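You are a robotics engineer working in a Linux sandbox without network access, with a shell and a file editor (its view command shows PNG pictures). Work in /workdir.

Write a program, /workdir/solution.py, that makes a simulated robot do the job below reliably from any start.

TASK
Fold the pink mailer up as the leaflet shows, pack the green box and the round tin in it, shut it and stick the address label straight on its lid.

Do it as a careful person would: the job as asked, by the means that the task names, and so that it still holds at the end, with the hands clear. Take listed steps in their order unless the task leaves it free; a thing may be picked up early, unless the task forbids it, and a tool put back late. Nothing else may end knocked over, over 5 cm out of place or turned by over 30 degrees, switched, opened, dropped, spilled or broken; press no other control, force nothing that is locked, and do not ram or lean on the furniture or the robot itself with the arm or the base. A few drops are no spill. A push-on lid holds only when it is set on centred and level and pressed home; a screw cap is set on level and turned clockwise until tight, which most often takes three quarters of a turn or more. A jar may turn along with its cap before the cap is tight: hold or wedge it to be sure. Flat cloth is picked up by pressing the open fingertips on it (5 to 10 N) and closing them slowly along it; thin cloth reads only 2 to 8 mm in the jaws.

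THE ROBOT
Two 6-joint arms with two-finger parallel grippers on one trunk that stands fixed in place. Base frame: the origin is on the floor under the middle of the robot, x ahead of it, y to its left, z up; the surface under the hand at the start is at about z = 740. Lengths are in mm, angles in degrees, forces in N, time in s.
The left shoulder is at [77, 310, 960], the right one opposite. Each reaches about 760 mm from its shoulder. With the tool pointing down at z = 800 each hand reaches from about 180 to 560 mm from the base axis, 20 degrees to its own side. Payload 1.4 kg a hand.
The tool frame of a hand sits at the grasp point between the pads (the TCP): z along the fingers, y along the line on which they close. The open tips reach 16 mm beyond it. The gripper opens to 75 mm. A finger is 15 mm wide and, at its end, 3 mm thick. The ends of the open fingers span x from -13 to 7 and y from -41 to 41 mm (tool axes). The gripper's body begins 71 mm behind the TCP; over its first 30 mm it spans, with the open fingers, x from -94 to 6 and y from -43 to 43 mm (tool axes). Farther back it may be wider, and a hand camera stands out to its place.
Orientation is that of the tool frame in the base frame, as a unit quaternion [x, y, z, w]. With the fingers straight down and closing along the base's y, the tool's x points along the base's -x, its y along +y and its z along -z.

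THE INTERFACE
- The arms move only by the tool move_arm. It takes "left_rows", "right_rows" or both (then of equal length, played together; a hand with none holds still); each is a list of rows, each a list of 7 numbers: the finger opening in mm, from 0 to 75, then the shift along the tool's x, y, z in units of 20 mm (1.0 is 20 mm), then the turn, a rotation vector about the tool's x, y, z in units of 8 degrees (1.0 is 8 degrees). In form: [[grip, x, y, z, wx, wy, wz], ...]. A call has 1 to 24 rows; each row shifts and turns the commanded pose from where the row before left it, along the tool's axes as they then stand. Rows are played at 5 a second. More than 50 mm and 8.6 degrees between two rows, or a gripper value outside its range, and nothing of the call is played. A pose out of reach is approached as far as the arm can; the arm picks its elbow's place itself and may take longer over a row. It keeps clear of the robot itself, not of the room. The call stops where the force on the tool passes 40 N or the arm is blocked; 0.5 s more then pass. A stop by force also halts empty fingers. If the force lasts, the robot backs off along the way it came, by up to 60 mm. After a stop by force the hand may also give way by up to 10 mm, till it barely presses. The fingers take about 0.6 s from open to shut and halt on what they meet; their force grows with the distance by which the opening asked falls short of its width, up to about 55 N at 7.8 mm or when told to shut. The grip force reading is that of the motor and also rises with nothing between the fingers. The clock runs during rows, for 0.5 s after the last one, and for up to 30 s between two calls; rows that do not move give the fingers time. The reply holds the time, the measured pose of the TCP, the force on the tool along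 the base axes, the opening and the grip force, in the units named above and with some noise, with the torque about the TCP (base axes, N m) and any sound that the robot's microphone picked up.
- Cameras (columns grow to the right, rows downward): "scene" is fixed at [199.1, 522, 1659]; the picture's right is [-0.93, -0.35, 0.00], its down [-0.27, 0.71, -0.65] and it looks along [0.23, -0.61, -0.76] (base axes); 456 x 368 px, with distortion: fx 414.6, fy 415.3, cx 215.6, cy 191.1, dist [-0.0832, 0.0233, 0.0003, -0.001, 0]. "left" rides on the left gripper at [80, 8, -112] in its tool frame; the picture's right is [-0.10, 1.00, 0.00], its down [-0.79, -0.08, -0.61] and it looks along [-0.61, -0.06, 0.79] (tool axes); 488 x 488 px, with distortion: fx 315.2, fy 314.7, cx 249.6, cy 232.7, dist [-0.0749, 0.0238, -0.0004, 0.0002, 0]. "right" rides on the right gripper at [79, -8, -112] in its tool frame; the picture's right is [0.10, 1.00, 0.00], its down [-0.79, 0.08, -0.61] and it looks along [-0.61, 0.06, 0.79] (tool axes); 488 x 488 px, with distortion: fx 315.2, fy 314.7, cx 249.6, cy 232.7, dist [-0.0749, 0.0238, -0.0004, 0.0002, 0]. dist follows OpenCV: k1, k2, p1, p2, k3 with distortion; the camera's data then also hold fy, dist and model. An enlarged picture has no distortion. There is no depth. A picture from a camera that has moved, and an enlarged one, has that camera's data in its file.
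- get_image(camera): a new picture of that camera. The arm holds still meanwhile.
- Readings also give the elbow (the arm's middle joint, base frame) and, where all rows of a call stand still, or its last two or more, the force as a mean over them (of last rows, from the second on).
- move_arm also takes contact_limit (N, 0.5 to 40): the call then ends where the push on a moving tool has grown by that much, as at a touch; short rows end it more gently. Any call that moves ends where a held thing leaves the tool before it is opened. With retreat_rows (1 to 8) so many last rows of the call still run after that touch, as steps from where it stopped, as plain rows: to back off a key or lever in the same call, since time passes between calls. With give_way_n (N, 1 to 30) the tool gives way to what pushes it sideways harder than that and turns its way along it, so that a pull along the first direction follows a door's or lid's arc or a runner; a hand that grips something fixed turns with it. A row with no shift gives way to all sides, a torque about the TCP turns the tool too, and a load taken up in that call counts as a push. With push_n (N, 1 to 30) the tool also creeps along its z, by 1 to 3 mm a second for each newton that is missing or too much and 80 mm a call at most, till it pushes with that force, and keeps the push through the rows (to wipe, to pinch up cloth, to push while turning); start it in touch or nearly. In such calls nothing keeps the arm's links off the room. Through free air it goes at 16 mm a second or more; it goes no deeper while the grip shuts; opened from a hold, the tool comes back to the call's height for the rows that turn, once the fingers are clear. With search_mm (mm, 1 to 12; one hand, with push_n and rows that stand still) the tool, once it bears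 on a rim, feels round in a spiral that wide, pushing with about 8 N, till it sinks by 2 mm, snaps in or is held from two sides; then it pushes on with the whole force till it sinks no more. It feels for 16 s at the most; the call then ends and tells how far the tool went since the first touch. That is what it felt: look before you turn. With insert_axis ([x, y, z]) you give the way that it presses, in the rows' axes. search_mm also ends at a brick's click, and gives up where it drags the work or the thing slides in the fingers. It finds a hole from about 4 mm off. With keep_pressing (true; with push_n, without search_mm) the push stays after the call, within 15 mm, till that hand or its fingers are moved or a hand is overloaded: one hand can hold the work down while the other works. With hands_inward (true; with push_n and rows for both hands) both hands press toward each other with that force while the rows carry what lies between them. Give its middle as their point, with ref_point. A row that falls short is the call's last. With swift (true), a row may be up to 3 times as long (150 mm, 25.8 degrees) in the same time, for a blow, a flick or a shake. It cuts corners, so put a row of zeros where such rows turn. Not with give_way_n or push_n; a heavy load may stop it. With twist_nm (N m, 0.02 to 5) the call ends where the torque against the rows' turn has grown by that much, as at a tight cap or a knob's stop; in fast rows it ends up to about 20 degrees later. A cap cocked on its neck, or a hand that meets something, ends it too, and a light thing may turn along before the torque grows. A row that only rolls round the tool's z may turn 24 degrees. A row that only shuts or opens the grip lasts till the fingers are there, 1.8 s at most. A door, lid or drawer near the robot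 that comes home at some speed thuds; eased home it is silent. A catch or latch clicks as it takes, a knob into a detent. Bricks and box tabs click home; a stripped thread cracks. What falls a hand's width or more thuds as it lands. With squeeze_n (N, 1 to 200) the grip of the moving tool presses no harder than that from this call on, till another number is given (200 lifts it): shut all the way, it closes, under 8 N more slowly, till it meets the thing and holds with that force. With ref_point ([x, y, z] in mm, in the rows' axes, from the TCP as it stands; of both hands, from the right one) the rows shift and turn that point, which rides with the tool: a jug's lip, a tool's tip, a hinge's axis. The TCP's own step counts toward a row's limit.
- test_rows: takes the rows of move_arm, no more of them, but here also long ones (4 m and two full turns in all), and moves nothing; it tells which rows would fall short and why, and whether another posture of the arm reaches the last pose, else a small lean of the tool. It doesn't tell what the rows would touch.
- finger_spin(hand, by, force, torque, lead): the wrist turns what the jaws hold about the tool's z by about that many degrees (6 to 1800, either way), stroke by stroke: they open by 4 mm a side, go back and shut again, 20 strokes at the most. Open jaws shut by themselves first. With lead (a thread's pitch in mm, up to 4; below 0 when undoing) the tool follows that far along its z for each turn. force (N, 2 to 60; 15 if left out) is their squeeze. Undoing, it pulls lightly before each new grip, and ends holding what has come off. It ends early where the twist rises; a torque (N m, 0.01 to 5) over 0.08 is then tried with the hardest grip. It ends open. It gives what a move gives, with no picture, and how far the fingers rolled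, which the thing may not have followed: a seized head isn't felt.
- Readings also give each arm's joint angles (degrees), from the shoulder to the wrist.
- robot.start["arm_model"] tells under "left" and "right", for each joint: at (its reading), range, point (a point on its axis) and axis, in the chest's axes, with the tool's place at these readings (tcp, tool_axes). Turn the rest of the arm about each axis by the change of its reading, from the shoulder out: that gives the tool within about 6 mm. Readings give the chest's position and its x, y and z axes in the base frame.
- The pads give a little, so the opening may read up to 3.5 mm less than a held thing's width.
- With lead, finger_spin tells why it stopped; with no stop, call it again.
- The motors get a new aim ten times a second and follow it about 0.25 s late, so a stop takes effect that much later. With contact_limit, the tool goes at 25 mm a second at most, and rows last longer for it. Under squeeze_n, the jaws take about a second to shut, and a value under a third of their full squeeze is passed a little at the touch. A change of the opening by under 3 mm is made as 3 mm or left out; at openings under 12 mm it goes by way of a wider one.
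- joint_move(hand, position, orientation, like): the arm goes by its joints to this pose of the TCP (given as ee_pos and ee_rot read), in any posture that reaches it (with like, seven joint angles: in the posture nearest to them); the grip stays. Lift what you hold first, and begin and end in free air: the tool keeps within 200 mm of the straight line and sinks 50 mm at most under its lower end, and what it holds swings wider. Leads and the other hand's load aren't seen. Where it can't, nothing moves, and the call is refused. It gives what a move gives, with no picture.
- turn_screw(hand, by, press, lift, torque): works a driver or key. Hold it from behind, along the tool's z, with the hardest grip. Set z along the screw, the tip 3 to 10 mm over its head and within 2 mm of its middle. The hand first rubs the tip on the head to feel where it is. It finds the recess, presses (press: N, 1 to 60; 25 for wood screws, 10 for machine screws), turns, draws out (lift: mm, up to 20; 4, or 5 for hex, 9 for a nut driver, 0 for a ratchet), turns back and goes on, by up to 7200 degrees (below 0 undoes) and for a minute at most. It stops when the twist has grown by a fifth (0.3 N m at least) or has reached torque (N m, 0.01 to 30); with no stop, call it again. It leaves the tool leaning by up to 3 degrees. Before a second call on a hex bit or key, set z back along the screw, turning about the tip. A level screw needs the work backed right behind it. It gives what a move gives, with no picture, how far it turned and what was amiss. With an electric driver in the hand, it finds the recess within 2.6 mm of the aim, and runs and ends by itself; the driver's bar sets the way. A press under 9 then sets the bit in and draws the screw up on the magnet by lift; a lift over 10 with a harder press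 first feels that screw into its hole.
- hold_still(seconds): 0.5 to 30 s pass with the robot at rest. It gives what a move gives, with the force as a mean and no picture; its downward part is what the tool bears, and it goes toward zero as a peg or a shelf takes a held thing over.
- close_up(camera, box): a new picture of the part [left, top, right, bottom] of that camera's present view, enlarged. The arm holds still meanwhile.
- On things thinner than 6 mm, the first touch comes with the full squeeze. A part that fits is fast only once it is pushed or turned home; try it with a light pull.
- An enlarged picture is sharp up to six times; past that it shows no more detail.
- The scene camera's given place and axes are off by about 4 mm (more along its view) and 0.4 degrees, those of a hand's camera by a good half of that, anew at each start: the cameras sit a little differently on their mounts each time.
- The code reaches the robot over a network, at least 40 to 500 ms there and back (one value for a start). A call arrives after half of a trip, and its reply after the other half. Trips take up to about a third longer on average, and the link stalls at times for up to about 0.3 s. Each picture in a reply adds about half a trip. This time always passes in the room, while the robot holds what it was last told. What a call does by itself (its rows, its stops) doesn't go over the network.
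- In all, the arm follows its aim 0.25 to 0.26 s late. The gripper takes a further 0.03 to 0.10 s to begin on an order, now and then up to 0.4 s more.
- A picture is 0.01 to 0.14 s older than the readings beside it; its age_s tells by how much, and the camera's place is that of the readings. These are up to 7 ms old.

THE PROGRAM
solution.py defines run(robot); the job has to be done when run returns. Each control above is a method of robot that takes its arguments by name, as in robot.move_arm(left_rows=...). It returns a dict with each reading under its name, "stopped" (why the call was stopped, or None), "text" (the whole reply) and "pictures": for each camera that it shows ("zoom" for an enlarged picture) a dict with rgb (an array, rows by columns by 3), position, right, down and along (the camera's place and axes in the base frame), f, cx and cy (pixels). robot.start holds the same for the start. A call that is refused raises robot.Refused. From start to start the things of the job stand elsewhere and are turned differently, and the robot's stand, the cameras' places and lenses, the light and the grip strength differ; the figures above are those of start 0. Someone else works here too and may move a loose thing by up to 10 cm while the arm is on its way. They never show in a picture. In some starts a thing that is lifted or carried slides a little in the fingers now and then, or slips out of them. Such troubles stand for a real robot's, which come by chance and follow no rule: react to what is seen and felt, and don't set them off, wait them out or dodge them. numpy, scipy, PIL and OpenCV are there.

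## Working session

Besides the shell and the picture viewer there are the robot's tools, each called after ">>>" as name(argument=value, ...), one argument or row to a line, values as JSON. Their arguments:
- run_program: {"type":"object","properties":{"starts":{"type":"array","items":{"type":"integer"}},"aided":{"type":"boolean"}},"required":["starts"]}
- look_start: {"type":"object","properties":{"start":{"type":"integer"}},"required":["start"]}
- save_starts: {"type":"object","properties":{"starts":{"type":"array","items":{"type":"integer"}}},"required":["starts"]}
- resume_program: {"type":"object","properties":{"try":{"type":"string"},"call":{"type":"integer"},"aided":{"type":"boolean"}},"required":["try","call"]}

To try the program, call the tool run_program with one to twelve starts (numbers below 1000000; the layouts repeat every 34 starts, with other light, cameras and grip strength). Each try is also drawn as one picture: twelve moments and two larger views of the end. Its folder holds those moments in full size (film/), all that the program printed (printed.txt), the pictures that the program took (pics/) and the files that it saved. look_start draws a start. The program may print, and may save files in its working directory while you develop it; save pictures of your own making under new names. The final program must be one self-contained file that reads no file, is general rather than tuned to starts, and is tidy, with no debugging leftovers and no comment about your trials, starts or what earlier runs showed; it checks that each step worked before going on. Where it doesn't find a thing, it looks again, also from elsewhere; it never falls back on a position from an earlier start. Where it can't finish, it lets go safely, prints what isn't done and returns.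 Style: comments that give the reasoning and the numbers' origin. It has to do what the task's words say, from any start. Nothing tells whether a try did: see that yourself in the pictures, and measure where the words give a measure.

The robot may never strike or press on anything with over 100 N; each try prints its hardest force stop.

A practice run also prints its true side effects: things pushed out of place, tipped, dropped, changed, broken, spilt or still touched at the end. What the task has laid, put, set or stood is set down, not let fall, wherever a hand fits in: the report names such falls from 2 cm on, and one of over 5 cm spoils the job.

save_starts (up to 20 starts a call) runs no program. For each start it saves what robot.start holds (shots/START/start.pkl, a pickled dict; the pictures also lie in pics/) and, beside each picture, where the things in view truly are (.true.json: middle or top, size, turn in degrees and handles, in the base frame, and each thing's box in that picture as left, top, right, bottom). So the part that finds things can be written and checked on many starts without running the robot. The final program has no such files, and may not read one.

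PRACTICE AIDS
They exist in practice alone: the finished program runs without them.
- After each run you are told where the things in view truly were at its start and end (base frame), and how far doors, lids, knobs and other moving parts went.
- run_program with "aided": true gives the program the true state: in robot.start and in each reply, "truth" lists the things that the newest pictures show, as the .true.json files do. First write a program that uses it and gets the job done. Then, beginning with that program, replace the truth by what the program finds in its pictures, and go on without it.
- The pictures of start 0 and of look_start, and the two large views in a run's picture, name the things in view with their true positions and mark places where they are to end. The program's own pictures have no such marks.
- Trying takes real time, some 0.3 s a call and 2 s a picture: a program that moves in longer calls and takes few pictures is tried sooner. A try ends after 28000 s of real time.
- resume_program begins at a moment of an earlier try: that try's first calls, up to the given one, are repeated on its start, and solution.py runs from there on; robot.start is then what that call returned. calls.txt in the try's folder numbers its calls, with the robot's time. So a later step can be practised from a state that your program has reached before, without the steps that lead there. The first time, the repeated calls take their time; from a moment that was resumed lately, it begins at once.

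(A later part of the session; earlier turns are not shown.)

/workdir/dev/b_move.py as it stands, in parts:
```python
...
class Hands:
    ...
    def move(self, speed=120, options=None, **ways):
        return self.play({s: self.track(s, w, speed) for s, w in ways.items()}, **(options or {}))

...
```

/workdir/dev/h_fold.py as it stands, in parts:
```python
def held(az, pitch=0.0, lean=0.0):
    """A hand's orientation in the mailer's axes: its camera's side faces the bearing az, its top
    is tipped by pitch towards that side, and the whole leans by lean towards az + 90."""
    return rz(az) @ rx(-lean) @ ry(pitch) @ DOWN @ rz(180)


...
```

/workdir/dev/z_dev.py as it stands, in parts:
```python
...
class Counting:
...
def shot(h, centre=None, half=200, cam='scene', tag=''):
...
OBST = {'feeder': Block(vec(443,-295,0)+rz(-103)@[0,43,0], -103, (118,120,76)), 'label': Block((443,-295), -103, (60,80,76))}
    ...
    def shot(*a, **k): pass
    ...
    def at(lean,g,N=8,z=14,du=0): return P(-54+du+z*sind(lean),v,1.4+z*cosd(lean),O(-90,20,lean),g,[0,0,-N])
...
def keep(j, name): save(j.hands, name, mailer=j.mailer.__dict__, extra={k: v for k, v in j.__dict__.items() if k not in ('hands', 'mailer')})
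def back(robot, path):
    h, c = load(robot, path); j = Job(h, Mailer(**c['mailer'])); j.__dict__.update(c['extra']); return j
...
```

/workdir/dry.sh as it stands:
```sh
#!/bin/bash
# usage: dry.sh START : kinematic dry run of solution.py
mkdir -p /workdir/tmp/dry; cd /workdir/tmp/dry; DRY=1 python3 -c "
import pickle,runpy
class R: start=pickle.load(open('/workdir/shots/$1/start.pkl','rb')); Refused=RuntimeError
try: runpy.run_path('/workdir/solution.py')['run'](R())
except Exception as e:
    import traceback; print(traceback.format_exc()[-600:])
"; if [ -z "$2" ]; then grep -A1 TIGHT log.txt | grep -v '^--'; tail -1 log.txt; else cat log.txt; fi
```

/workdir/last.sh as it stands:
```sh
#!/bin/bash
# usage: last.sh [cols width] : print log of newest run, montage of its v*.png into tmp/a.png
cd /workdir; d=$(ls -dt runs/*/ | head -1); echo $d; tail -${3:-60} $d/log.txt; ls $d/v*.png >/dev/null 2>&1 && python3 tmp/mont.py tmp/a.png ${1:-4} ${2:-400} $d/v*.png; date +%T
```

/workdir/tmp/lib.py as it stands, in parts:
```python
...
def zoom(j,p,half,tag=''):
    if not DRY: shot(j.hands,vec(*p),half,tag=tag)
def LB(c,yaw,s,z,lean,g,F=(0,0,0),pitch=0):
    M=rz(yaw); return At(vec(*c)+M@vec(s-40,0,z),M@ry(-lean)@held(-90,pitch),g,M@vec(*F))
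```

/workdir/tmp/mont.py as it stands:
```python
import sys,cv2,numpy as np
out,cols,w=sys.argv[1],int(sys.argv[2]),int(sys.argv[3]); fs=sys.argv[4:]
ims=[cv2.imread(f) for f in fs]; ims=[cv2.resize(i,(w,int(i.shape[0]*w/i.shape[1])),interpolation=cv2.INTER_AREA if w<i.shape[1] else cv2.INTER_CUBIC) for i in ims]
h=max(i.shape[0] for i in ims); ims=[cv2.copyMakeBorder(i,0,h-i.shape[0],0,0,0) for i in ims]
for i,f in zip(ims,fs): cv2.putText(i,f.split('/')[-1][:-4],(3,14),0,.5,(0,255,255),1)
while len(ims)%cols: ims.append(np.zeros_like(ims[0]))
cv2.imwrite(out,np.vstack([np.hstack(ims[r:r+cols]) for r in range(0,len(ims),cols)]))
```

```bash
cd /workdir && ./last.sh 4 440 70 | sed -E 's/ [LR](fe|be|o|t|i)=-?[0-9]+//g' | cut -c1-1500
```

```text
runs/072_start5/
#333 579.4 R at [  -3.8 -237.3   77. ] d [ 0.6  0.8 -0.3] r [ 0.5 -0.1  0.1] F [1.  1.1 3.5] w 29.5 g 0.1 
[{'name': 'pink mailer', 'centre': [361.0, -41.0, 741.0], 'size': [176.0, 108.0, 3.0], 'yaw': -90.0, 'tilt': 0, 'foot_top_z': [740.0, 743.0]}, {'name': 'green box', 'centre': [382.0, -20.0, 752.0], 'size': [107.0, 42.0, 18.0], 'yaw': -82.0, 'tilt': 0, 'foot_top_z': [743.0, 761.0]}, {'name': 'pink mailer inside', 'top': [365.0, -42.0, 743.0], 'size': [132.0, 81.0], 'yaw': -90.0}, {'name': 'round tin', 'centre': [334.0, -23.0, 752.0], 'size': [44.0, 44.0, 17.0], 'yaw': -90.0, 'tilt': 0, 'foot_top_z': [743.0, 760.0]}, {'name': 'address label', 'centre': [443.0, -295.0, 815.0], 'size': [60.0, 80.0, 0.0], 'yaw': -103.0, 'tilt': 0, 'foot_top_z': [815.0, 816.0]}, {'name': 'label feeder', 'centre': [485.0, -305.0, 777.0], 'size': [120.0, 118.0, 75.0], 'yaw': -103.0, 'tilt': 0, 'foot_top_z': [740.0, 815.0]}, {'name': 'pink mailer right wall top', 'centre': [361.0, -127.0, 800.0], 'moves': 'turns', 'axis': [-1.0, 0.0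, 0.0], 'pivot': [361.0, -130.0, 799.0], 'now': 82.0, 'shut_open': [90.0, 0.0]}, {'name': 'pink mailer right outer wall', 'centre': [361.0, -130.0, 771.0], 'moves': 'turns', 'axis': [-1.0, 0.0, 0.0], 'pivot': [361.0, -130.0, 741.0], 'now': 89.6, 'shut_open': [90.0, 0.0]}, {'name': 'pink mailer left wall top', 'centre': [362.0, 44.0, 800.0], 'moves': 'turns', 'axis': [1.0, 0.0, 0.0], 'pivot': [362.0, 47.0, 799.0], 'now': 81.3, 'shut_open': [90.0, 0.0]}, {'name': 'pink mailer right front ear', 'centre': [330.0, -126.0, 769.0], 'handles': [[348.0, -127.0, 766.0]], 'moves': 'tu
#335 shot  M[361.0, -41.0, 741.0] 0.0 tilt 0 green[382.0, -20.0, 752.0] -82.0 0 round[334.0, -23.0, 752.0] -90.0 0 addre[443.0, -295.0, 815.0] -103.0 0 Rw=94 Lw=89 lid=91
#336 581.2 R at [  41.1 -249.4   80.4] d [0.1 0.9 3.1] r [ 0.1 -0.8  0.2] F [-0.6  1.9 -0.8] w 29.5 g 0.1 
#337 shot  M[361.0, -41.0, 741.0] 0.0 tilt 0 green[382.0, -20.0, 752.0] -82.0 0 round[334.0, -23.0, 752.0] -90.0 0 addre[443.0, -295.0, 815.0] -103.0 0 Lw=89 Rw=94 lid=91
#338 shot  M[361.0, -41.0, 741.0] 0.0 tilt 0 green[382.0, -20.0, 752.0] -82.0 0 round[334.0, -23.0, 752.0] -90.0 0 addre[443.0, -295.0, 815.0] -103.0 0 Lw=89 Rw=94 lid=91
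SAVED s0 call 338
#339 582.9 R at [  42.7 -248.6   82.1] d [1.7 1.7 3.8] r [ 0.2 -0.7  0.1] F [ 0.   0.4 -0.1] w 0.3 g 51.3 
#340 shot  M[361.0, -41.0, 741.0] 0.0 tilt 0 green[382.0, -20.0, 752.0] -82.0 0 round[334.0, -23.0, 752.0] -90.0 0 addre[445.0, -295.0, 822.0] -103.0 1 Lw=89 Rw=94 lid=91
#341 shot  M[361.0, -41.0, 741.0] 0.0 tilt 0 green[382.0, -20.0, 752.0] -82.0 0 round[334.0, -23.0, 752.0] -90.0 0 addre[445.0, -295.0, 822.0] -103.0 1 Lw=89 Rw=94 lid=91
#342 584.5 R at [  37.6 -249.1  100.6] d [0.5 0.2 0.3] r [-0.   0.1  0.2] F [ 3.3  0.3 -5.8] w 0.3 g 51.3 
#343 shot  M[361.0, -41.0, 741.0] 0.0 tilt 0 green[382.0, -20.0, 752.0] -82.0 0 round[334.0, -23.0, 752.0] -90.0 0 addre[439.0, -296.0, 831.0] -103.0 23 Lw=89 Rw=94 lid=91
#344 shot  M[361.0, -41.0, 741.0] 0.0 tilt 0 green[382.0, -20.0, 752.0] -82.0 0 round[334.0, -23.0, 752.0] -90.0 0 addre[439.0, -296.0, 831.0] -103.0 23 Lw=89 Rw=94 lid=91
#345 586.4 R at [  18.9 -245.4  142.6] d [-0.9 -0.8 -2.7] r [-0.2  0.6  0.1] F [ 1.  -0.3 -2.6] w 0.3 g 50.7 
#346 shot  M[361.0, -41.0, 741.0] 0.0 tilt 0 green[382.0, -20.0, 752.0] -82.0 0 round[334.0, -23.0, 752.0] -90.0 0 addre[416.0, -292.0, 868.0] -103.0 35 Lw=89 Rw=94 lid=91
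#347 shot  M[361.0, -41.0, 741.0] 0.0 tilt 0 green[382.0, -20.0, 752.0] -82.0 0 round[334.0, -23.0, 752.0] -90.0 0 addre[417.0, -292.0, 868.0] -103.0 35 Lw=89 Rw=94 lid=91
SAVED s1 call 347
#348   >> M[361.0, -41.0, 741.0] 0.0 tilt 0 green[382.0, -20.0, 752.0] -82.0 0 round[334.0, -23.0, 752.0] -90.0 0 addre[417.0, -292.0, 868.0] -103.0 35 Lw=89 Rw=94 lid=91
#349 590.1 R at [-26.6   0.5 123.7] d [1.4 0.5 2.7] r [ 0.1  0.1 -0.2] F [-0.5  1.1  3.2] w 0.3 g 51.1 
#350 shot  M[361.0, -41.0, 741.0] 0.0 tilt 0 green[382.0, -20.0, 752.0] -82.0 0 round[334.0, -23.0, 752.0] -90.0 0 addre[358.0, -41.0, 848.0] -90.0 35 lid=91 F=89 tuck=88 Lw=89 Rw=94
#351 shot  M[361.0, -41.0, 741.0] 0.0 tilt 0 green[382.0, -20.0, 752.0] -82.0 0 round[334.0, -23.0, 752.0] -90.0 0 addre[358.0, -41.0, 848.0] -90.0 35 lid=91 F=89 tuck=88 Lw=89 Rw=94
SAVED s2 call 351
18:31:00
```

View /workdir/tmp/a.png

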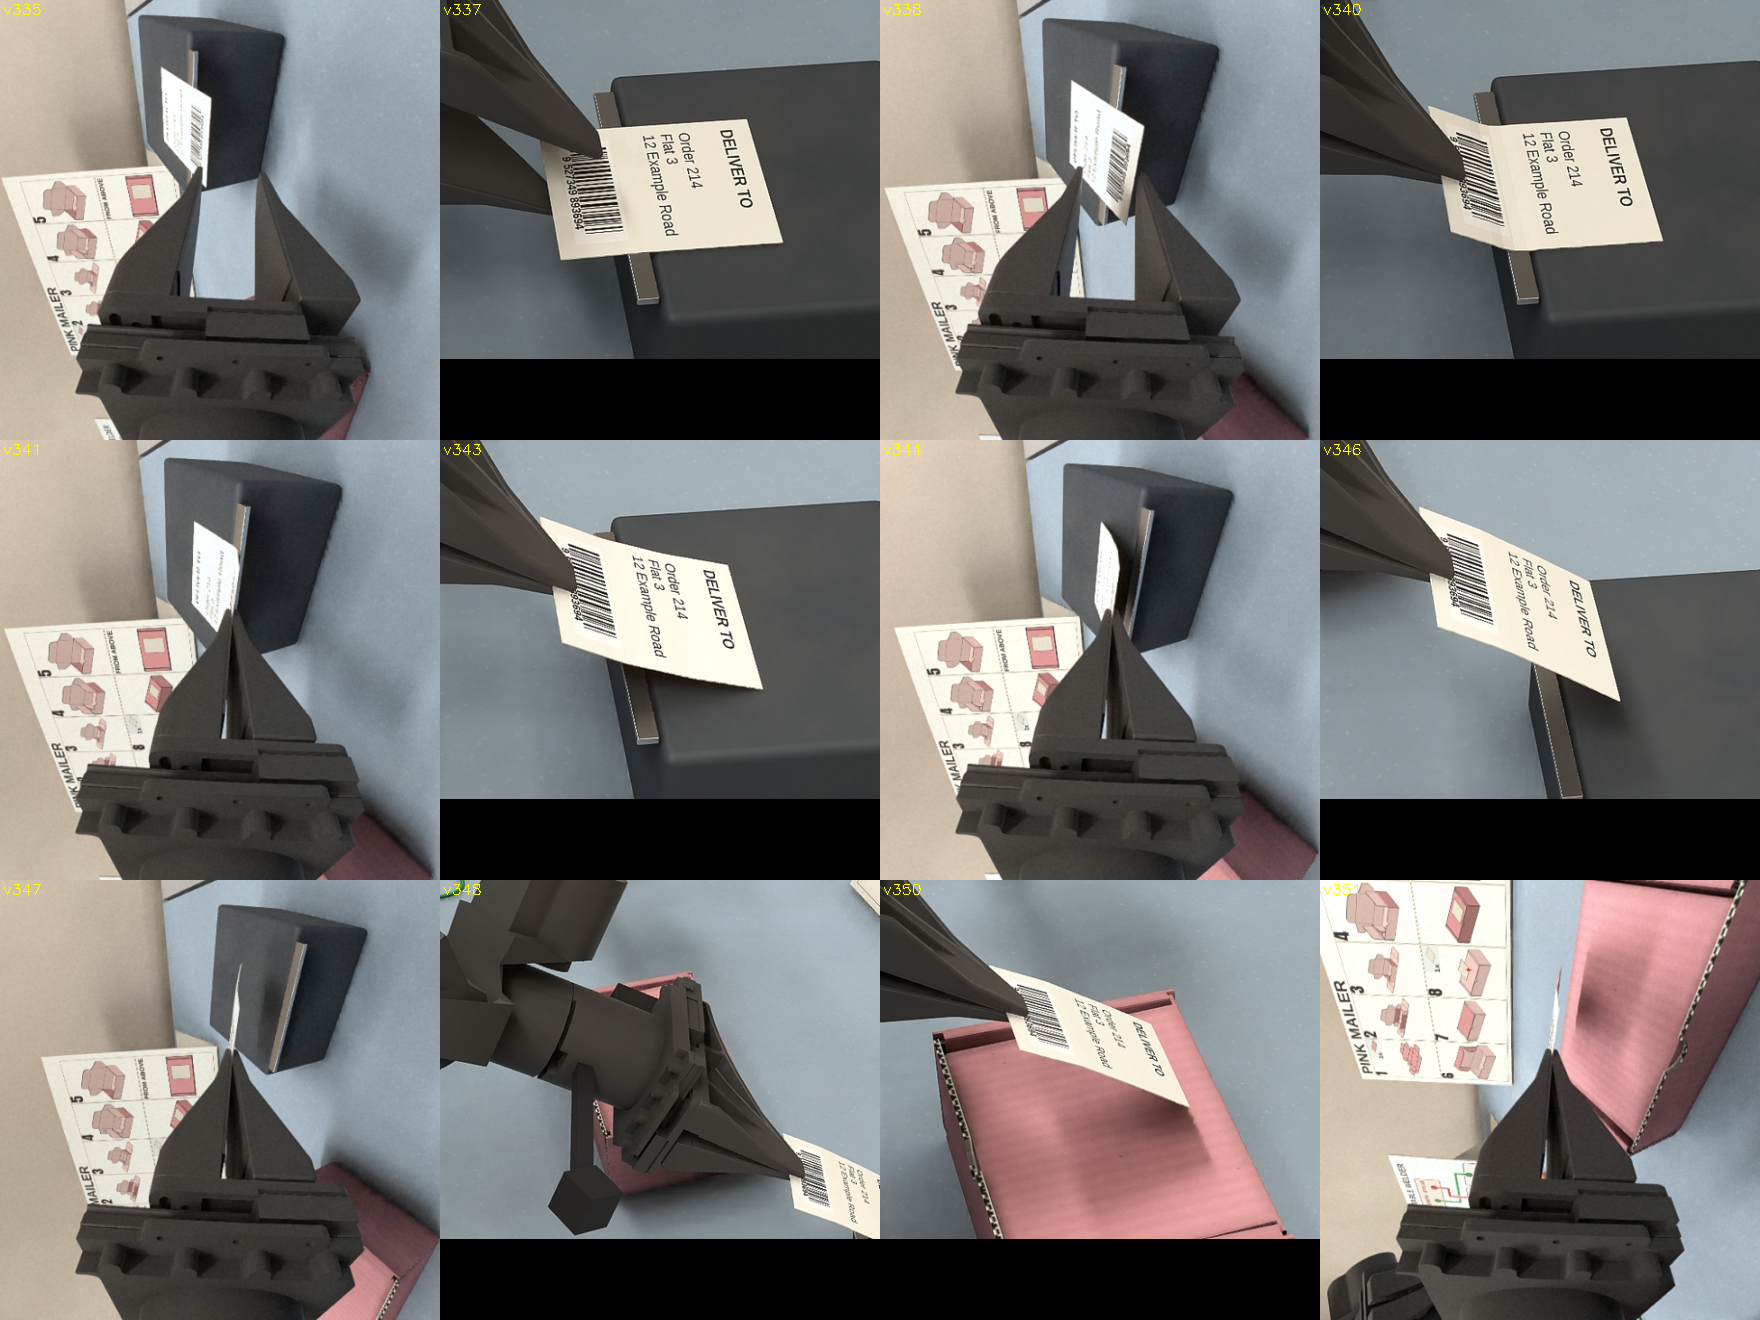

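```bash
cd /workdir && cat tmp/lib.py - <<'E' | ./mk.sh
def run(robot):
    j=back(robot,'072_start5/s2'); h=j.hands; ITEMS.append(1); OBST.pop('label'); L=60
    c=j.mailer.at(1,0,58.5); B=lambda *a,**k: LB(c,np.degrees(np.arctan2(j.mailer.R[1,0],j.mailer.R[0,0])),*a,**k)
    def Z(): zoom(j,c+[-10,0,10],70)
    h.move(right=[B(25,50,L,0),B(24,38,L,0)],speed=50); Z()
    h.move(right=[B(17,22,L,0)],speed=40); Z()
    h.move(right=[B(13,8,L,0),B(12,3,L,0)],speed=40); Z(); shot(h,cam='right'); keep(j,'s0')
    h.move(right=[B(15,8,L,12),B(15,8,L,12),B(15,8,L,12)],speed=40); Z(); shot(h,cam='right')
    h.move(right=[B(4,9,L,12)],speed=30); Z()
    h.move(right=[B(-12,11,L,12)],speed=30); Z(); shot(h,cam='right')
    h.move(right=[B(-20,30,L,12)],speed=50); Z(); keep(j,'s1')
E
./dry.sh 5
```

```text
    TIGHT body 12 arms 99 real 120
#357 r [-51.    0.   69.5] q [ 76.  32. 129.  -7. 151. -29.]
SAVED s1 call 358
```

>>> resume_program(
  try="072_start5",
  call=351,
  aided=true,
)

```text
start 5: the program ran to its end; ended at 601 s after 17 calls; force stops 0; side effects: mo label is still touched; picture: runs/073_start5/film.png
truly, at the start (base frame, mm): pink mailer middle [338.0, -79.0, 741.0], turned -88.0 degrees; green box middle [502.0, 187.0, 749.0], turned -137.0 degrees; pink mailer inside top [342.0, -79.0, 743.0], turned -88.0 degrees; round tin middle [325.0, 218.0, 748.0], turned -100.0 degrees; address label middle [443.0, -295.0, 815.0], turned -103.0 degrees; pink mailer left front ear middle [252.0, 26.0, 741.0], turned to -0.0 degrees (shut 90.0, open 0.0); pink mailer left wall top middle [332.0, 70.0, 741.0], turned to 0.0 degrees (shut 90.0, open 0.0); pink mailer left inner wall middle [331.0, 102.0, 741.0], turned to 0.0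 degrees (shut 90.0, open 0.0); pink mailer left outer wall middle [333.0, 38.0, 741.0], turned to -0.0 degrees (shut 90.0, open 0.0); pink mailer right front ear middle [260.0, -191.0, 741.0], turned to -0.0 degrees (shut 90.0, open 0.0); pink mailer right outer wall middle [342.0, -197.0, 741.0], turned to -0.0 degrees (shut 90.0, open 0.0); pink mailer front wall middle [255.0, -82.0, 741.0], turned to 0.0 degrees (shut 90.0, open 0.0); pink mailer right wall top middle [343.0, -229.0, 741.0], turned to 0.0 degrees (shut 90.0, open 0.0); pink mailer left back ear middle [415.0, 32.0, 741.0], turned to 0.0 degrees (shut 90.0, open 0.0); pink mailer right inner wall middle [344.0, -261.0, 741.0], turned to 0.0 degrees (shut 90.0, open 0.0); pink mailer right back ear middle [423.0, -185.0, 741.0], turned to 0.0 degrees (shut 90.0, open 0.0)
truly, at the end (base frame, mm): pink mailer middle [321.0, -48.0, 741.0], turned -99.0 degrees; address label middle [327.0, -49.0, 813.0], turned -98.0 degrees; pink mailer lid middle [321.0, -48.0, 797.0], turned to 91.2 degrees (shut 90.0, open 0.0); pink mailer tuck flap middle [270.0, -40.0, 770.0], turned to 88.3 degrees (shut 90.0, open 0.0); pink mailer front wall middle [267.0, -40.0, 770.0], turned to 89.2 degrees (shut 90.0, open 0.0); pink mailer left wall top middle [333.0, 36.0, 800.0], turned to 81.3 degrees (shut 90.0, open 0.0); pink mailer right wall top middle [308.0, -132.0, 800.0], turned to 82.0 degrees (shut 90.0, open 0.0); pink mailer left lid wing middle [333.0, 28.0, 776.0], turned to 89.0 degrees (shut 90.0, open 0.0); pink mailer right lid wing middle [310.0, -123.0, 776.0], turned to 93.5 degrees (shut 90.0, open 0.0); pink mailer left inner wall middle [333.0, 33.0, 772.0], turned to 97.9 degrees (shut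 90.0, open 0.0); pink mailer right front ear middle [278.0, -128.0, 769.0], turned to 89.5 degrees (shut 90.0, open 0.0); pink mailer back wall middle [373.0, -56.0, 771.0], turned to 91.2 degrees (shut 90.0, open 0.0); pink mailer right inner wall middle [309.0, -128.0, 772.0], turned to 97.2 degrees (shut 90.0, open 0.0); pink mailer left outer wall middle [334.0, 40.0, 771.0], turned to 89.6 degrees (shut 90.0, open 0.0); pink mailer right outer wall middle [308.0, -136.0, 771.0], turned to 89.6 degrees (shut 90.0, open 0.0); earth block middle [430.0, 358.0, 760.0], turned -90.0 degrees
truly, parts that move: pink mailer left front ear turns from 90 (shut) to 0 (open) degrees: -0 at the start, -0 to -0 on the way, -0 at the end; pink mailer left wall top turns from 90 (shut) to 0 (open) degrees: 0 at the start, 0 to 81.3 on the way, 81.3 at the end; pink mailer left inner wall turns from 90 (shut) to 0 (open) degrees: 0 at the start, 0 to 97.9 on the way, 97.9 at the end; pink mailer left outer wall turns from 90 (shut) to 0 (open) degrees: -0 at the start, -0 to 89.6 on the way, 89.6 at the end; pink mailer right front ear turns from 90 (shut) to 0 (open) degrees: -0 at the start, -0 to 89.5 on the way, 89.5 at the end; pink mailer right outer wall turns from 90 (shut) to 0 (open) degrees: -0 at the start, -0 to 89.6 on the way, 89.6 at the end; pink mailer front wall turns from 90 (shut) to 0 (open) degrees: 0 at the start, 0 to 89.2 on the way, 89.2 at the end; pink mailer right wall top turns from 90 (shut) to 0 (open) degrees: 0 at the start, 0 to 82 on the way, 82 at the end
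```

```bash
cd /workdir && ./last.sh 4 440 70 | sed -E 's/ [LR](fe|be|o|t|i|w)=-?[0-9]+//g; s/green.*addre/addre/' | cut -c1-300
```

```text
runs/073_start5/
#352 591.9 R at [-13.9   1.2  98.8] d [1.1 1.2 2.3] r [ 0.  -0.2 -0. ] F [-0.9  0.3  1.2] w 0.3 g 51.5 
#353 shot  M[361.0, -41.0, 741.0] 0.0 tilt 0 addre[370.0, -40.0, 823.0] -90.0 35 lid=91 tuck=88 F=89 B=91
#354 593.2 R at [-21.4   0.3  81.6] d [0.6 0.3 1.1] r [-0.1  0.2 -0. ] F [0.9 0.1 1.1] w 0.3 g 51.4 
#355 shot  M[361.0, -41.0, 741.0] 0.0 tilt 0 addre[368.0, -42.0, 815.0] -90.0 19 lid=91 tuck=88 F=89 B=91
#356 594.7 R at [-25.8   0.6  64.5] d [1.2 0.6 3. ] r [-0.2 -0.3 -0.3] F [-0.7 -0.5  4.2] w 0.3 g 51.0 
#357 shot  M[360.0, -42.0, 741.0] -1.0 tilt 0 addre[365.0, -42.0, 805.0] -90.0 3 lid=91 tuck=88 F=89 B=91
#358 shot  M[360.0, -42.0, 741.0] -1.0 tilt 0 addre[365.0, -42.0, 805.0] -90.0 3 lid=91 tuck=88 F=89 B=91
SAVED s0 call 358
#359 596.2 R at [-24.1  -0.4  63.7] d [-0.1 -0.4 -2.8] r [-0.5  0.   0.1] F [ 0.5  0.2 -0.8] w 12.2 g 0.1 
#360 shot  M[360.0, -41.0, 741.0] -1.0 tilt 0 addre[364.0, -42.0, 802.0] -90.0 1 lid=91 tuck=88 F=89 B=91
#361 shot  M[360.0, -41.0, 741.0] -1.0 tilt 0 addre[364.0, -42.0, 802.0] -90.0 1 lid=91 tuck=88 F=89 B=91
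#362 597.6 R at [-33.8  -0.1  64.8] d [ 1.2 -0.1 -2.7] r [-0.1  0.3 -0.1] F [ 2.8  3.3 -3.2] w 12.2 g 0.0 
#363 shot  M[352.0, -43.0, 741.0] -2.0 tilt 0 addre[356.0, -44.0, 803.0] -92.0 5 lid=91 tuck=88 F=89 B=91
    TIGHT body 12 arms 99 real 120
#364 599.1 R at [-49.8  -1.7  65.9] d [ 1.2 -1.7 -3.6] r [-0.2  0.1 -0.2] F [ 1.  -1.3 -2.1] w 12.2 g 0.0 
#365 shot  M[335.0, -47.0, 741.0] -5.0 tilt 0 addre[339.0, -47.0, 803.0] -95.0 6 lid=91 tuck=88 F=89 B=91
#366 shot  M[335.0, -47.0, 741.0] -5.0 tilt 0 addre[339.0, -47.0, 803.0] -95.0 6 lid=91 tuck=88 F=89 B=91
#367 600.7 R at [-59.6  -1.4  84.5] d [-0.6 -1.4 -4. ] r [-0.5  0.5 -0.2] F [ 2.3  2.8 -3.4] w 12.2 g 0.1 
#368 shot  M[321.0, -48.0, 741.0] -9.0 tilt 0 addre[327.0, -49.0, 813.0] -98.0 28 lid=91 tuck=88 F=89 B=91
SAVED s1 call 368
18:35:08
```

View /workdir/tmp/a.png

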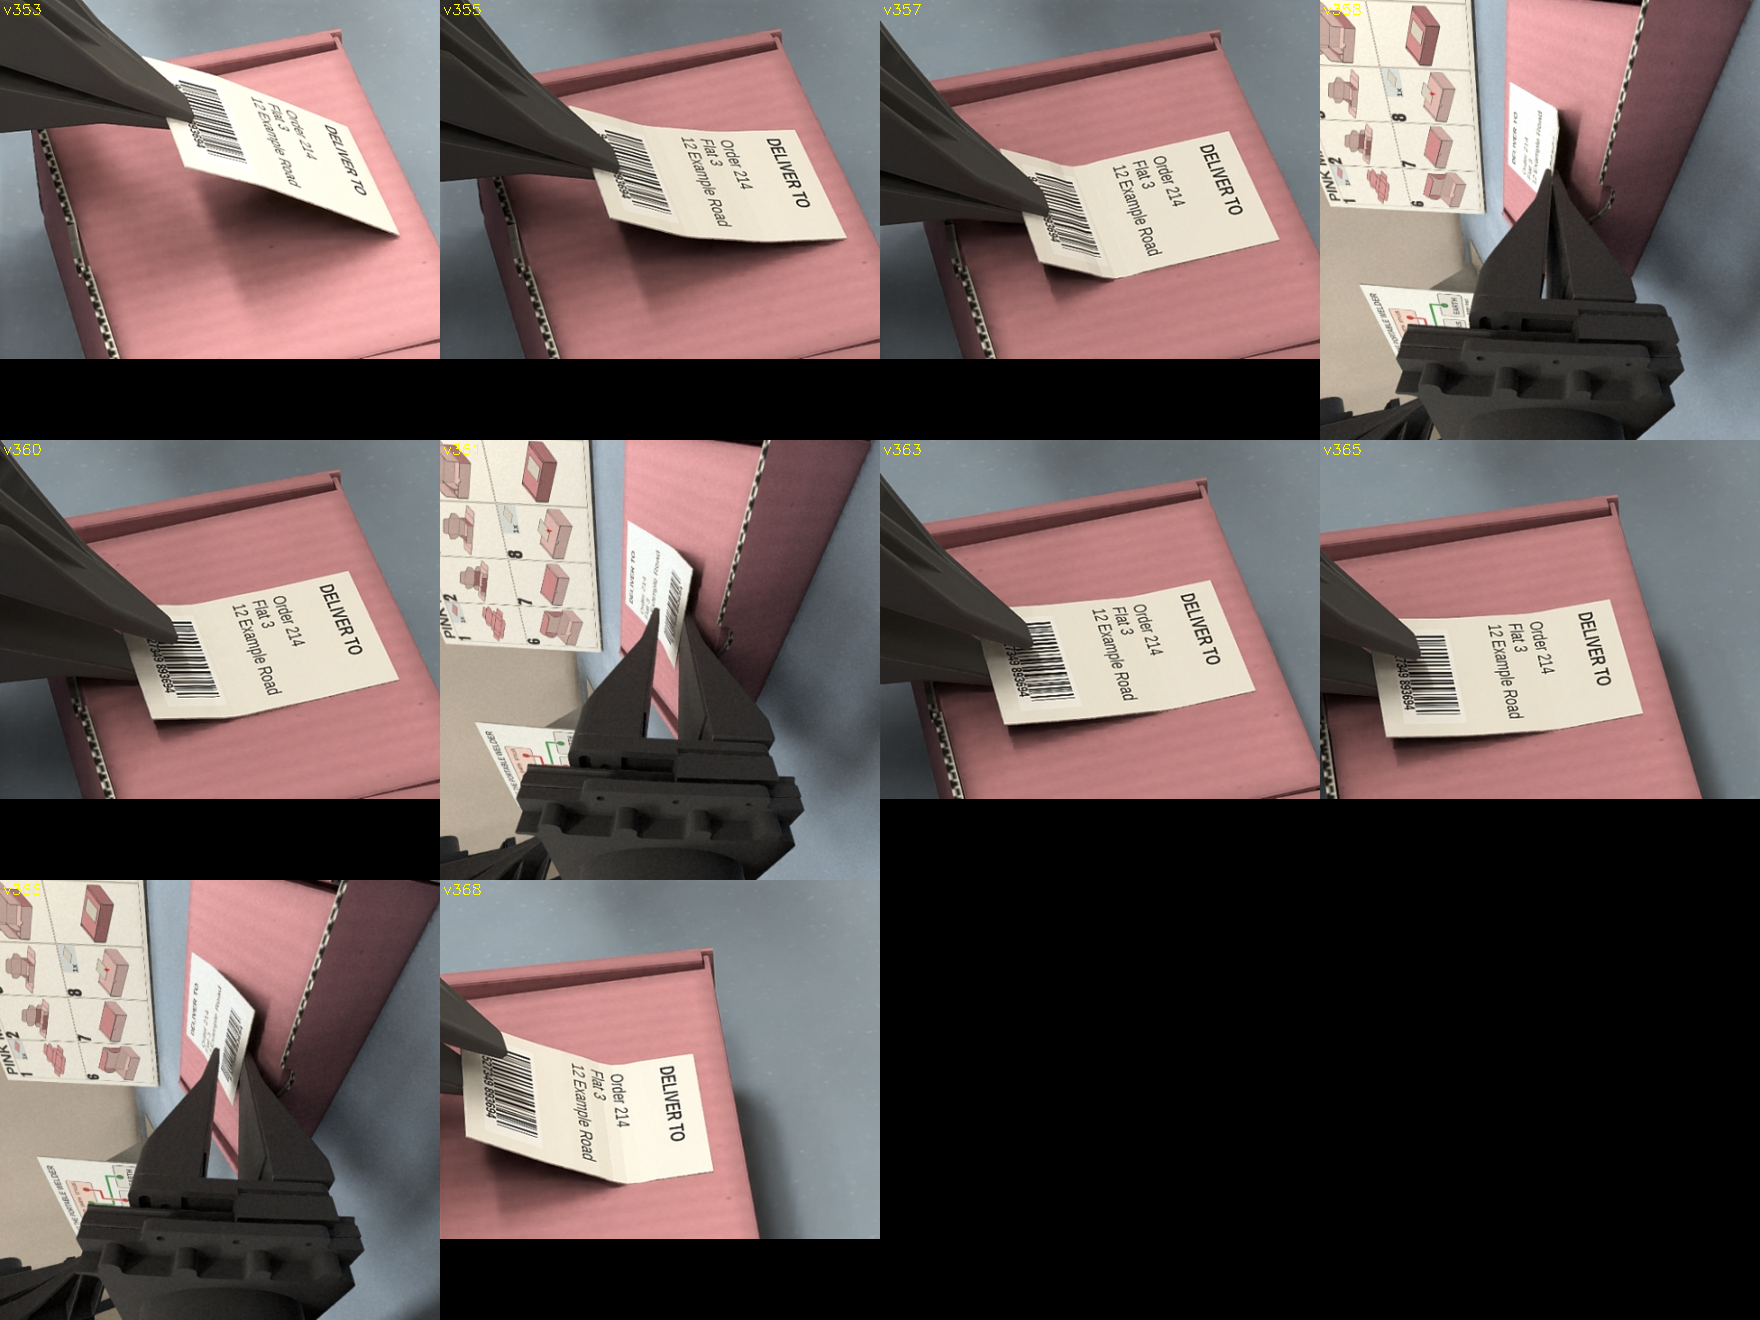

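```bash
cd /workdir && cat tmp/lib.py - <<'E' | ./mk.sh
def run(robot):
    j=back(robot,'073_start5/s0'); h=j.hands; ITEMS.append(1); OBST.pop('label'); L=60
    c=j.mailer.at(1,0,58.5); B=lambda *a,**k: LB(c,np.degrees(np.arctan2(j.mailer.R[1,0],j.mailer.R[0,0])),*a,**k)
    def Z(): zoom(j,c+[-10,0,10],70)
    P=lambda u,v,z,g,f=0,p=6: j.at((u,v,58.5+z),held(90,p),g,(0,0,-f))
    h.move(left=[P(18,60,90,26),P(18,0,25,26)]); h.move(left=[P(18,0,0,26),P(18,0,0,26,8)],speed=40); Z()
    h.move(right=[B(15,8,L,12),B(15,8,L,12),B(15,8,L,12)],speed=40); Z(); keep(j,'s0')
    h.move(right=[B(4,9,L,12)],speed=30); Z()
    h.move(right=[B(-8,10,L,12)],speed=30); Z(); shot(h,cam='right')
    h.move(right=[B(-20,14,L,12)],speed=30); Z()
    h.move(right=[B(-20,50,50,12)],speed=50); Z(); keep(j,'s1')
E
./dry.sh 5
```

```text
    TIGHT body 21 arms 10 real 21
#361 r [-24.    0.   66.5] q [ 72.  33. 129. -14. 149. -36.]
    TIGHT body 12 arms 20 real 36
#363 r [-47.    0.   68.5] q [ 76.  32. 129.  -8. 151. -30.]
    TIGHT body 12 arms 29 real 47
#364 r [-59.    0.   72.5] q [ 78.  31. 129.  -4. 152. -27.]
SAVED s1 call 365
```

>>> resume_program(
  try="073_start5",
  call=358,
  aided=true,
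)

```text
start 5: the program ran to its end; ended at 608 s after 14 calls; force stops 0; side effects: mo label is still touched; picture: runs/074_start5/film.png
truly, at the start (base frame, mm): pink mailer middle [338.0, -79.0, 741.0], turned -88.0 degrees; green box middle [502.0, 187.0, 749.0], turned -137.0 degrees; pink mailer inside top [342.0, -79.0, 743.0], turned -88.0 degrees; round tin middle [325.0, 218.0, 748.0], turned -100.0 degrees; address label middle [443.0, -295.0, 815.0], turned -103.0 degrees; pink mailer left front ear middle [252.0, 26.0, 741.0], turned to -0.0 degrees (shut 90.0, open 0.0); pink mailer left wall top middle [332.0, 70.0, 741.0], turned to 0.0 degrees (shut 90.0, open 0.0); pink mailer left inner wall middle [331.0, 102.0, 741.0], turned to 0.0 degrees (shut 90.0, open 0.0); pink mailer left outer wall middle [333.0, 38.0, 741.0], turned to -0.0 degrees (shut 90.0, open 0.0); pink mailer right front ear middle [260.0, -191.0, 741.0], turned to -0.0 degrees (shut 90.0, open 0.0); pink mailer right outer wall middle [342.0, -197.0, 741.0], turned to -0.0 degrees (shut 90.0, open 0.0); pink mailer front wall middle [255.0, -82.0, 741.0], turned to 0.0 degrees (shut 90.0, open 0.0); pink mailer right wall top middle [343.0, -229.0, 741.0], turned to 0.0 degrees (shut 90.0, open 0.0); pink mailer left back ear middle [415.0, 32.0, 741.0], turned to 0.0 degrees (shut 90.0, open 0.0); pink mailer right inner wall middle [344.0, -261.0, 741.0], turned to 0.0 degrees (shut 90.0, open 0.0); pink mailer right back ear middle [423.0, -185.0, 741.0], turned to 0.0 degrees (shut 90.0, open 0.0)
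truly, at the end (base frame, mm): pink mailer middle [360.0, -42.0, 741.0], turned -91.0 degrees; address label middle [363.0, -42.0, 799.0], turned -90.0 degrees; pink mailer lid middle [361.0, -42.0, 797.0], turned to 91.3 degrees (shut 90.0, open 0.0); pink mailer back wall middle [414.0, -42.0, 771.0], turned to 91.2 degrees (shut 90.0, open 0.0); pink mailer tuck flap middle [309.0, -41.0, 769.0], turned to 88.3 degrees (shut 90.0, open 0.0); pink mailer left wall top middle [361.0, 44.0, 800.0], turned to 81.3 degrees (shut 90.0, open 0.0); pink mailer left lid wing middle [362.0, 36.0, 776.0], turned to 89.0 degrees (shut 90.0, open 0.0); pink mailer front wall middle [306.0, -41.0, 770.0], turned to 89.2 degrees (shut 90.0, open 0.0); pink mailer right lid wing middle [360.0, -117.0, 776.0], turned to 93.5 degrees (shut 90.0, open 0.0); pink mailer right wall top middle [360.0, -127.0, 800.0], turned to 82.0 degrees (shut 90.0, open 0.0); pink mailer left inner wall middle [361.0, 40.0, 772.0], turned to 97.9 degrees (shut 90.0, open 0.0); pink mailer right inner wall middle [360.0, -123.0, 772.0], turned to 97.2 degrees (shut 90.0, open 0.0); pink mailer left outer wall middle [361.0, 47.0, 771.0], turned to 89.6 degrees (shut 90.0, open 0.0); pink mailer right outer wall middle [359.0, -130.0, 771.0], turned to 89.6 degrees (shut 90.0, open 0.0); pink mailer right front ear middle [329.0, -126.0, 769.0], turned to 89.5 degrees (shut 90.0, open 0.0); label feeder middle [485.0, -305.0, 777.0], turned -103.0 degrees
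truly, parts that move: pink mailer left front ear turns from 90 (shut) to 0 (open) degrees: -0 at the start, -0 to 89.5 on the way, 89.5 at the end; pink mailer left wall top turns from 90 (shut) to 0 (open) degrees: 0 at the start, 0 to 81.3 on the way, 81.3 at the end; pink mailer left inner wall turns from 90 (shut) to 0 (open) degrees: 0 at the start, 0 to 97.9 on the way, 97.9 at the end; pink mailer left outer wall turns from 90 (shut) to 0 (open) degrees: -0 at the start, -0 to 89.6 on the way, 89.6 at the end; pink mailer right front ear turns from 90 (shut) to 0 (open) degrees: -0 at the start, -0 to 89.5 on the way, 89.5 at the end; pink mailer right outer wall turns from 90 (shut) to 0 (open) degrees: -0 at the start, -0 to 89.6 on the way, 89.6 at the end; pink mailer front wall turns from 90 (shut) to 0 (open) degrees: 0 at the start, 0 to 89.2 on the way, 89.2 at the end; pink mailer right wall top turns from 90 (shut) to 0 (open) degrees: 0 at the start, 0 to 82 on the way, 82 at the end
```

```bash
cd /workdir && ./last.sh 4 400 70 | sed -E 's/ [LR](fe|be|o|t|i|w)=-?[0-9]+//g; s/green.*addre/addre/' | cut -c1-300
```

```text
runs/074_start5/
#359 598.1 L at [18.2  1.  86.2] d [0.2 1.  2.7] r [-0.2  0.  -0.2] F [-4.2  6.6 -0.2] w 26.0 g 0.1 
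#360 600.3 L at [17.4 -0.2 59.6] d [-0.6 -0.2  1.1] r [ 0.   0.3 -0. ] F [-0.1  0.   8.7] w 26.0 g 0.0 
#361 shot  M[360.0, -42.0, 741.0] -1.0 tilt 0 addre[365.0, -42.0, 805.0] -90.0 3 lid=91 tuck=88 F=89 B=91
    TIGHT body 21 arms 10 real 21
#362 601.7 R at [-24.    0.4  64.2] d [-0.   0.4 -2.3] r [-0.3  0.1  0.1] F [-0.2  0.7 -2. ] w 12.2 g 0.1 
#363 shot  M[360.0, -42.0, 741.0] -1.0 tilt 0 addre[364.0, -42.0, 802.0] -90.0 3 lid=91 tuck=88 F=89 B=91
SAVED s0 call 363
#364 602.9 R at [-34.5   1.6  65.3] d [ 0.5  1.6 -2.2] r [-0.1  0.4  0.1] F [ 1.8  2.1 -2. ] w 12.2 g 0.1 
#365 shot  M[360.0, -42.0, 741.0] -1.0 tilt 0 addre[363.0, -42.0, 799.0] -90.0 3 lid=91 F=89 tuck=88 B=91
    TIGHT body 12 arms 20 real 36
#366 604.3 R at [-46.8   0.7  65.6] d [ 0.2  0.7 -2.9] r [-0.4  0.5 -0.1] F [ 1.1  0.  -2.6] w 12.2 g 0.1 
#367 shot  M[360.0, -42.0, 741.0] -1.0 tilt 0 addre[363.0, -42.0, 799.0] -90.0 3 lid=91 F=89 tuck=88 B=91
#368 shot  M[360.0, -42.0, 741.0] -1.0 tilt 0 addre[363.0, -42.0, 799.0] -90.0 3 lid=91 F=89 tuck=88 B=91
    TIGHT body 12 arms 29 real 47
#369 605.8 R at [-59.   -1.9  69.7] d [-0.  -1.9 -2.8] r [-0.7  0.2  0.2] F [ 1.1 -0.7 -1.1] w 12.2 g 0.0 
#370 shot  M[360.0, -42.0, 741.0] -1.0 tilt 0 addre[363.0, -42.0, 799.0] -90.0 3 lid=91 F=89 tuck=88 B=91
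#371 607.4 R at [-60.1   0.3 106.2] d [-1.1  0.3 -2.3] r [-0.7 -0.3  0.2] F [-0.2  0.1 -1.3] w 12.2 g 0.1 
#372 shot  M[360.0, -42.0, 741.0] -1.0 tilt 0 addre[363.0, -42.0, 799.0] -90.0 3 lid=91 B=91 tuck=88 F=89
SAVED s1 call 372
18:38:06
```

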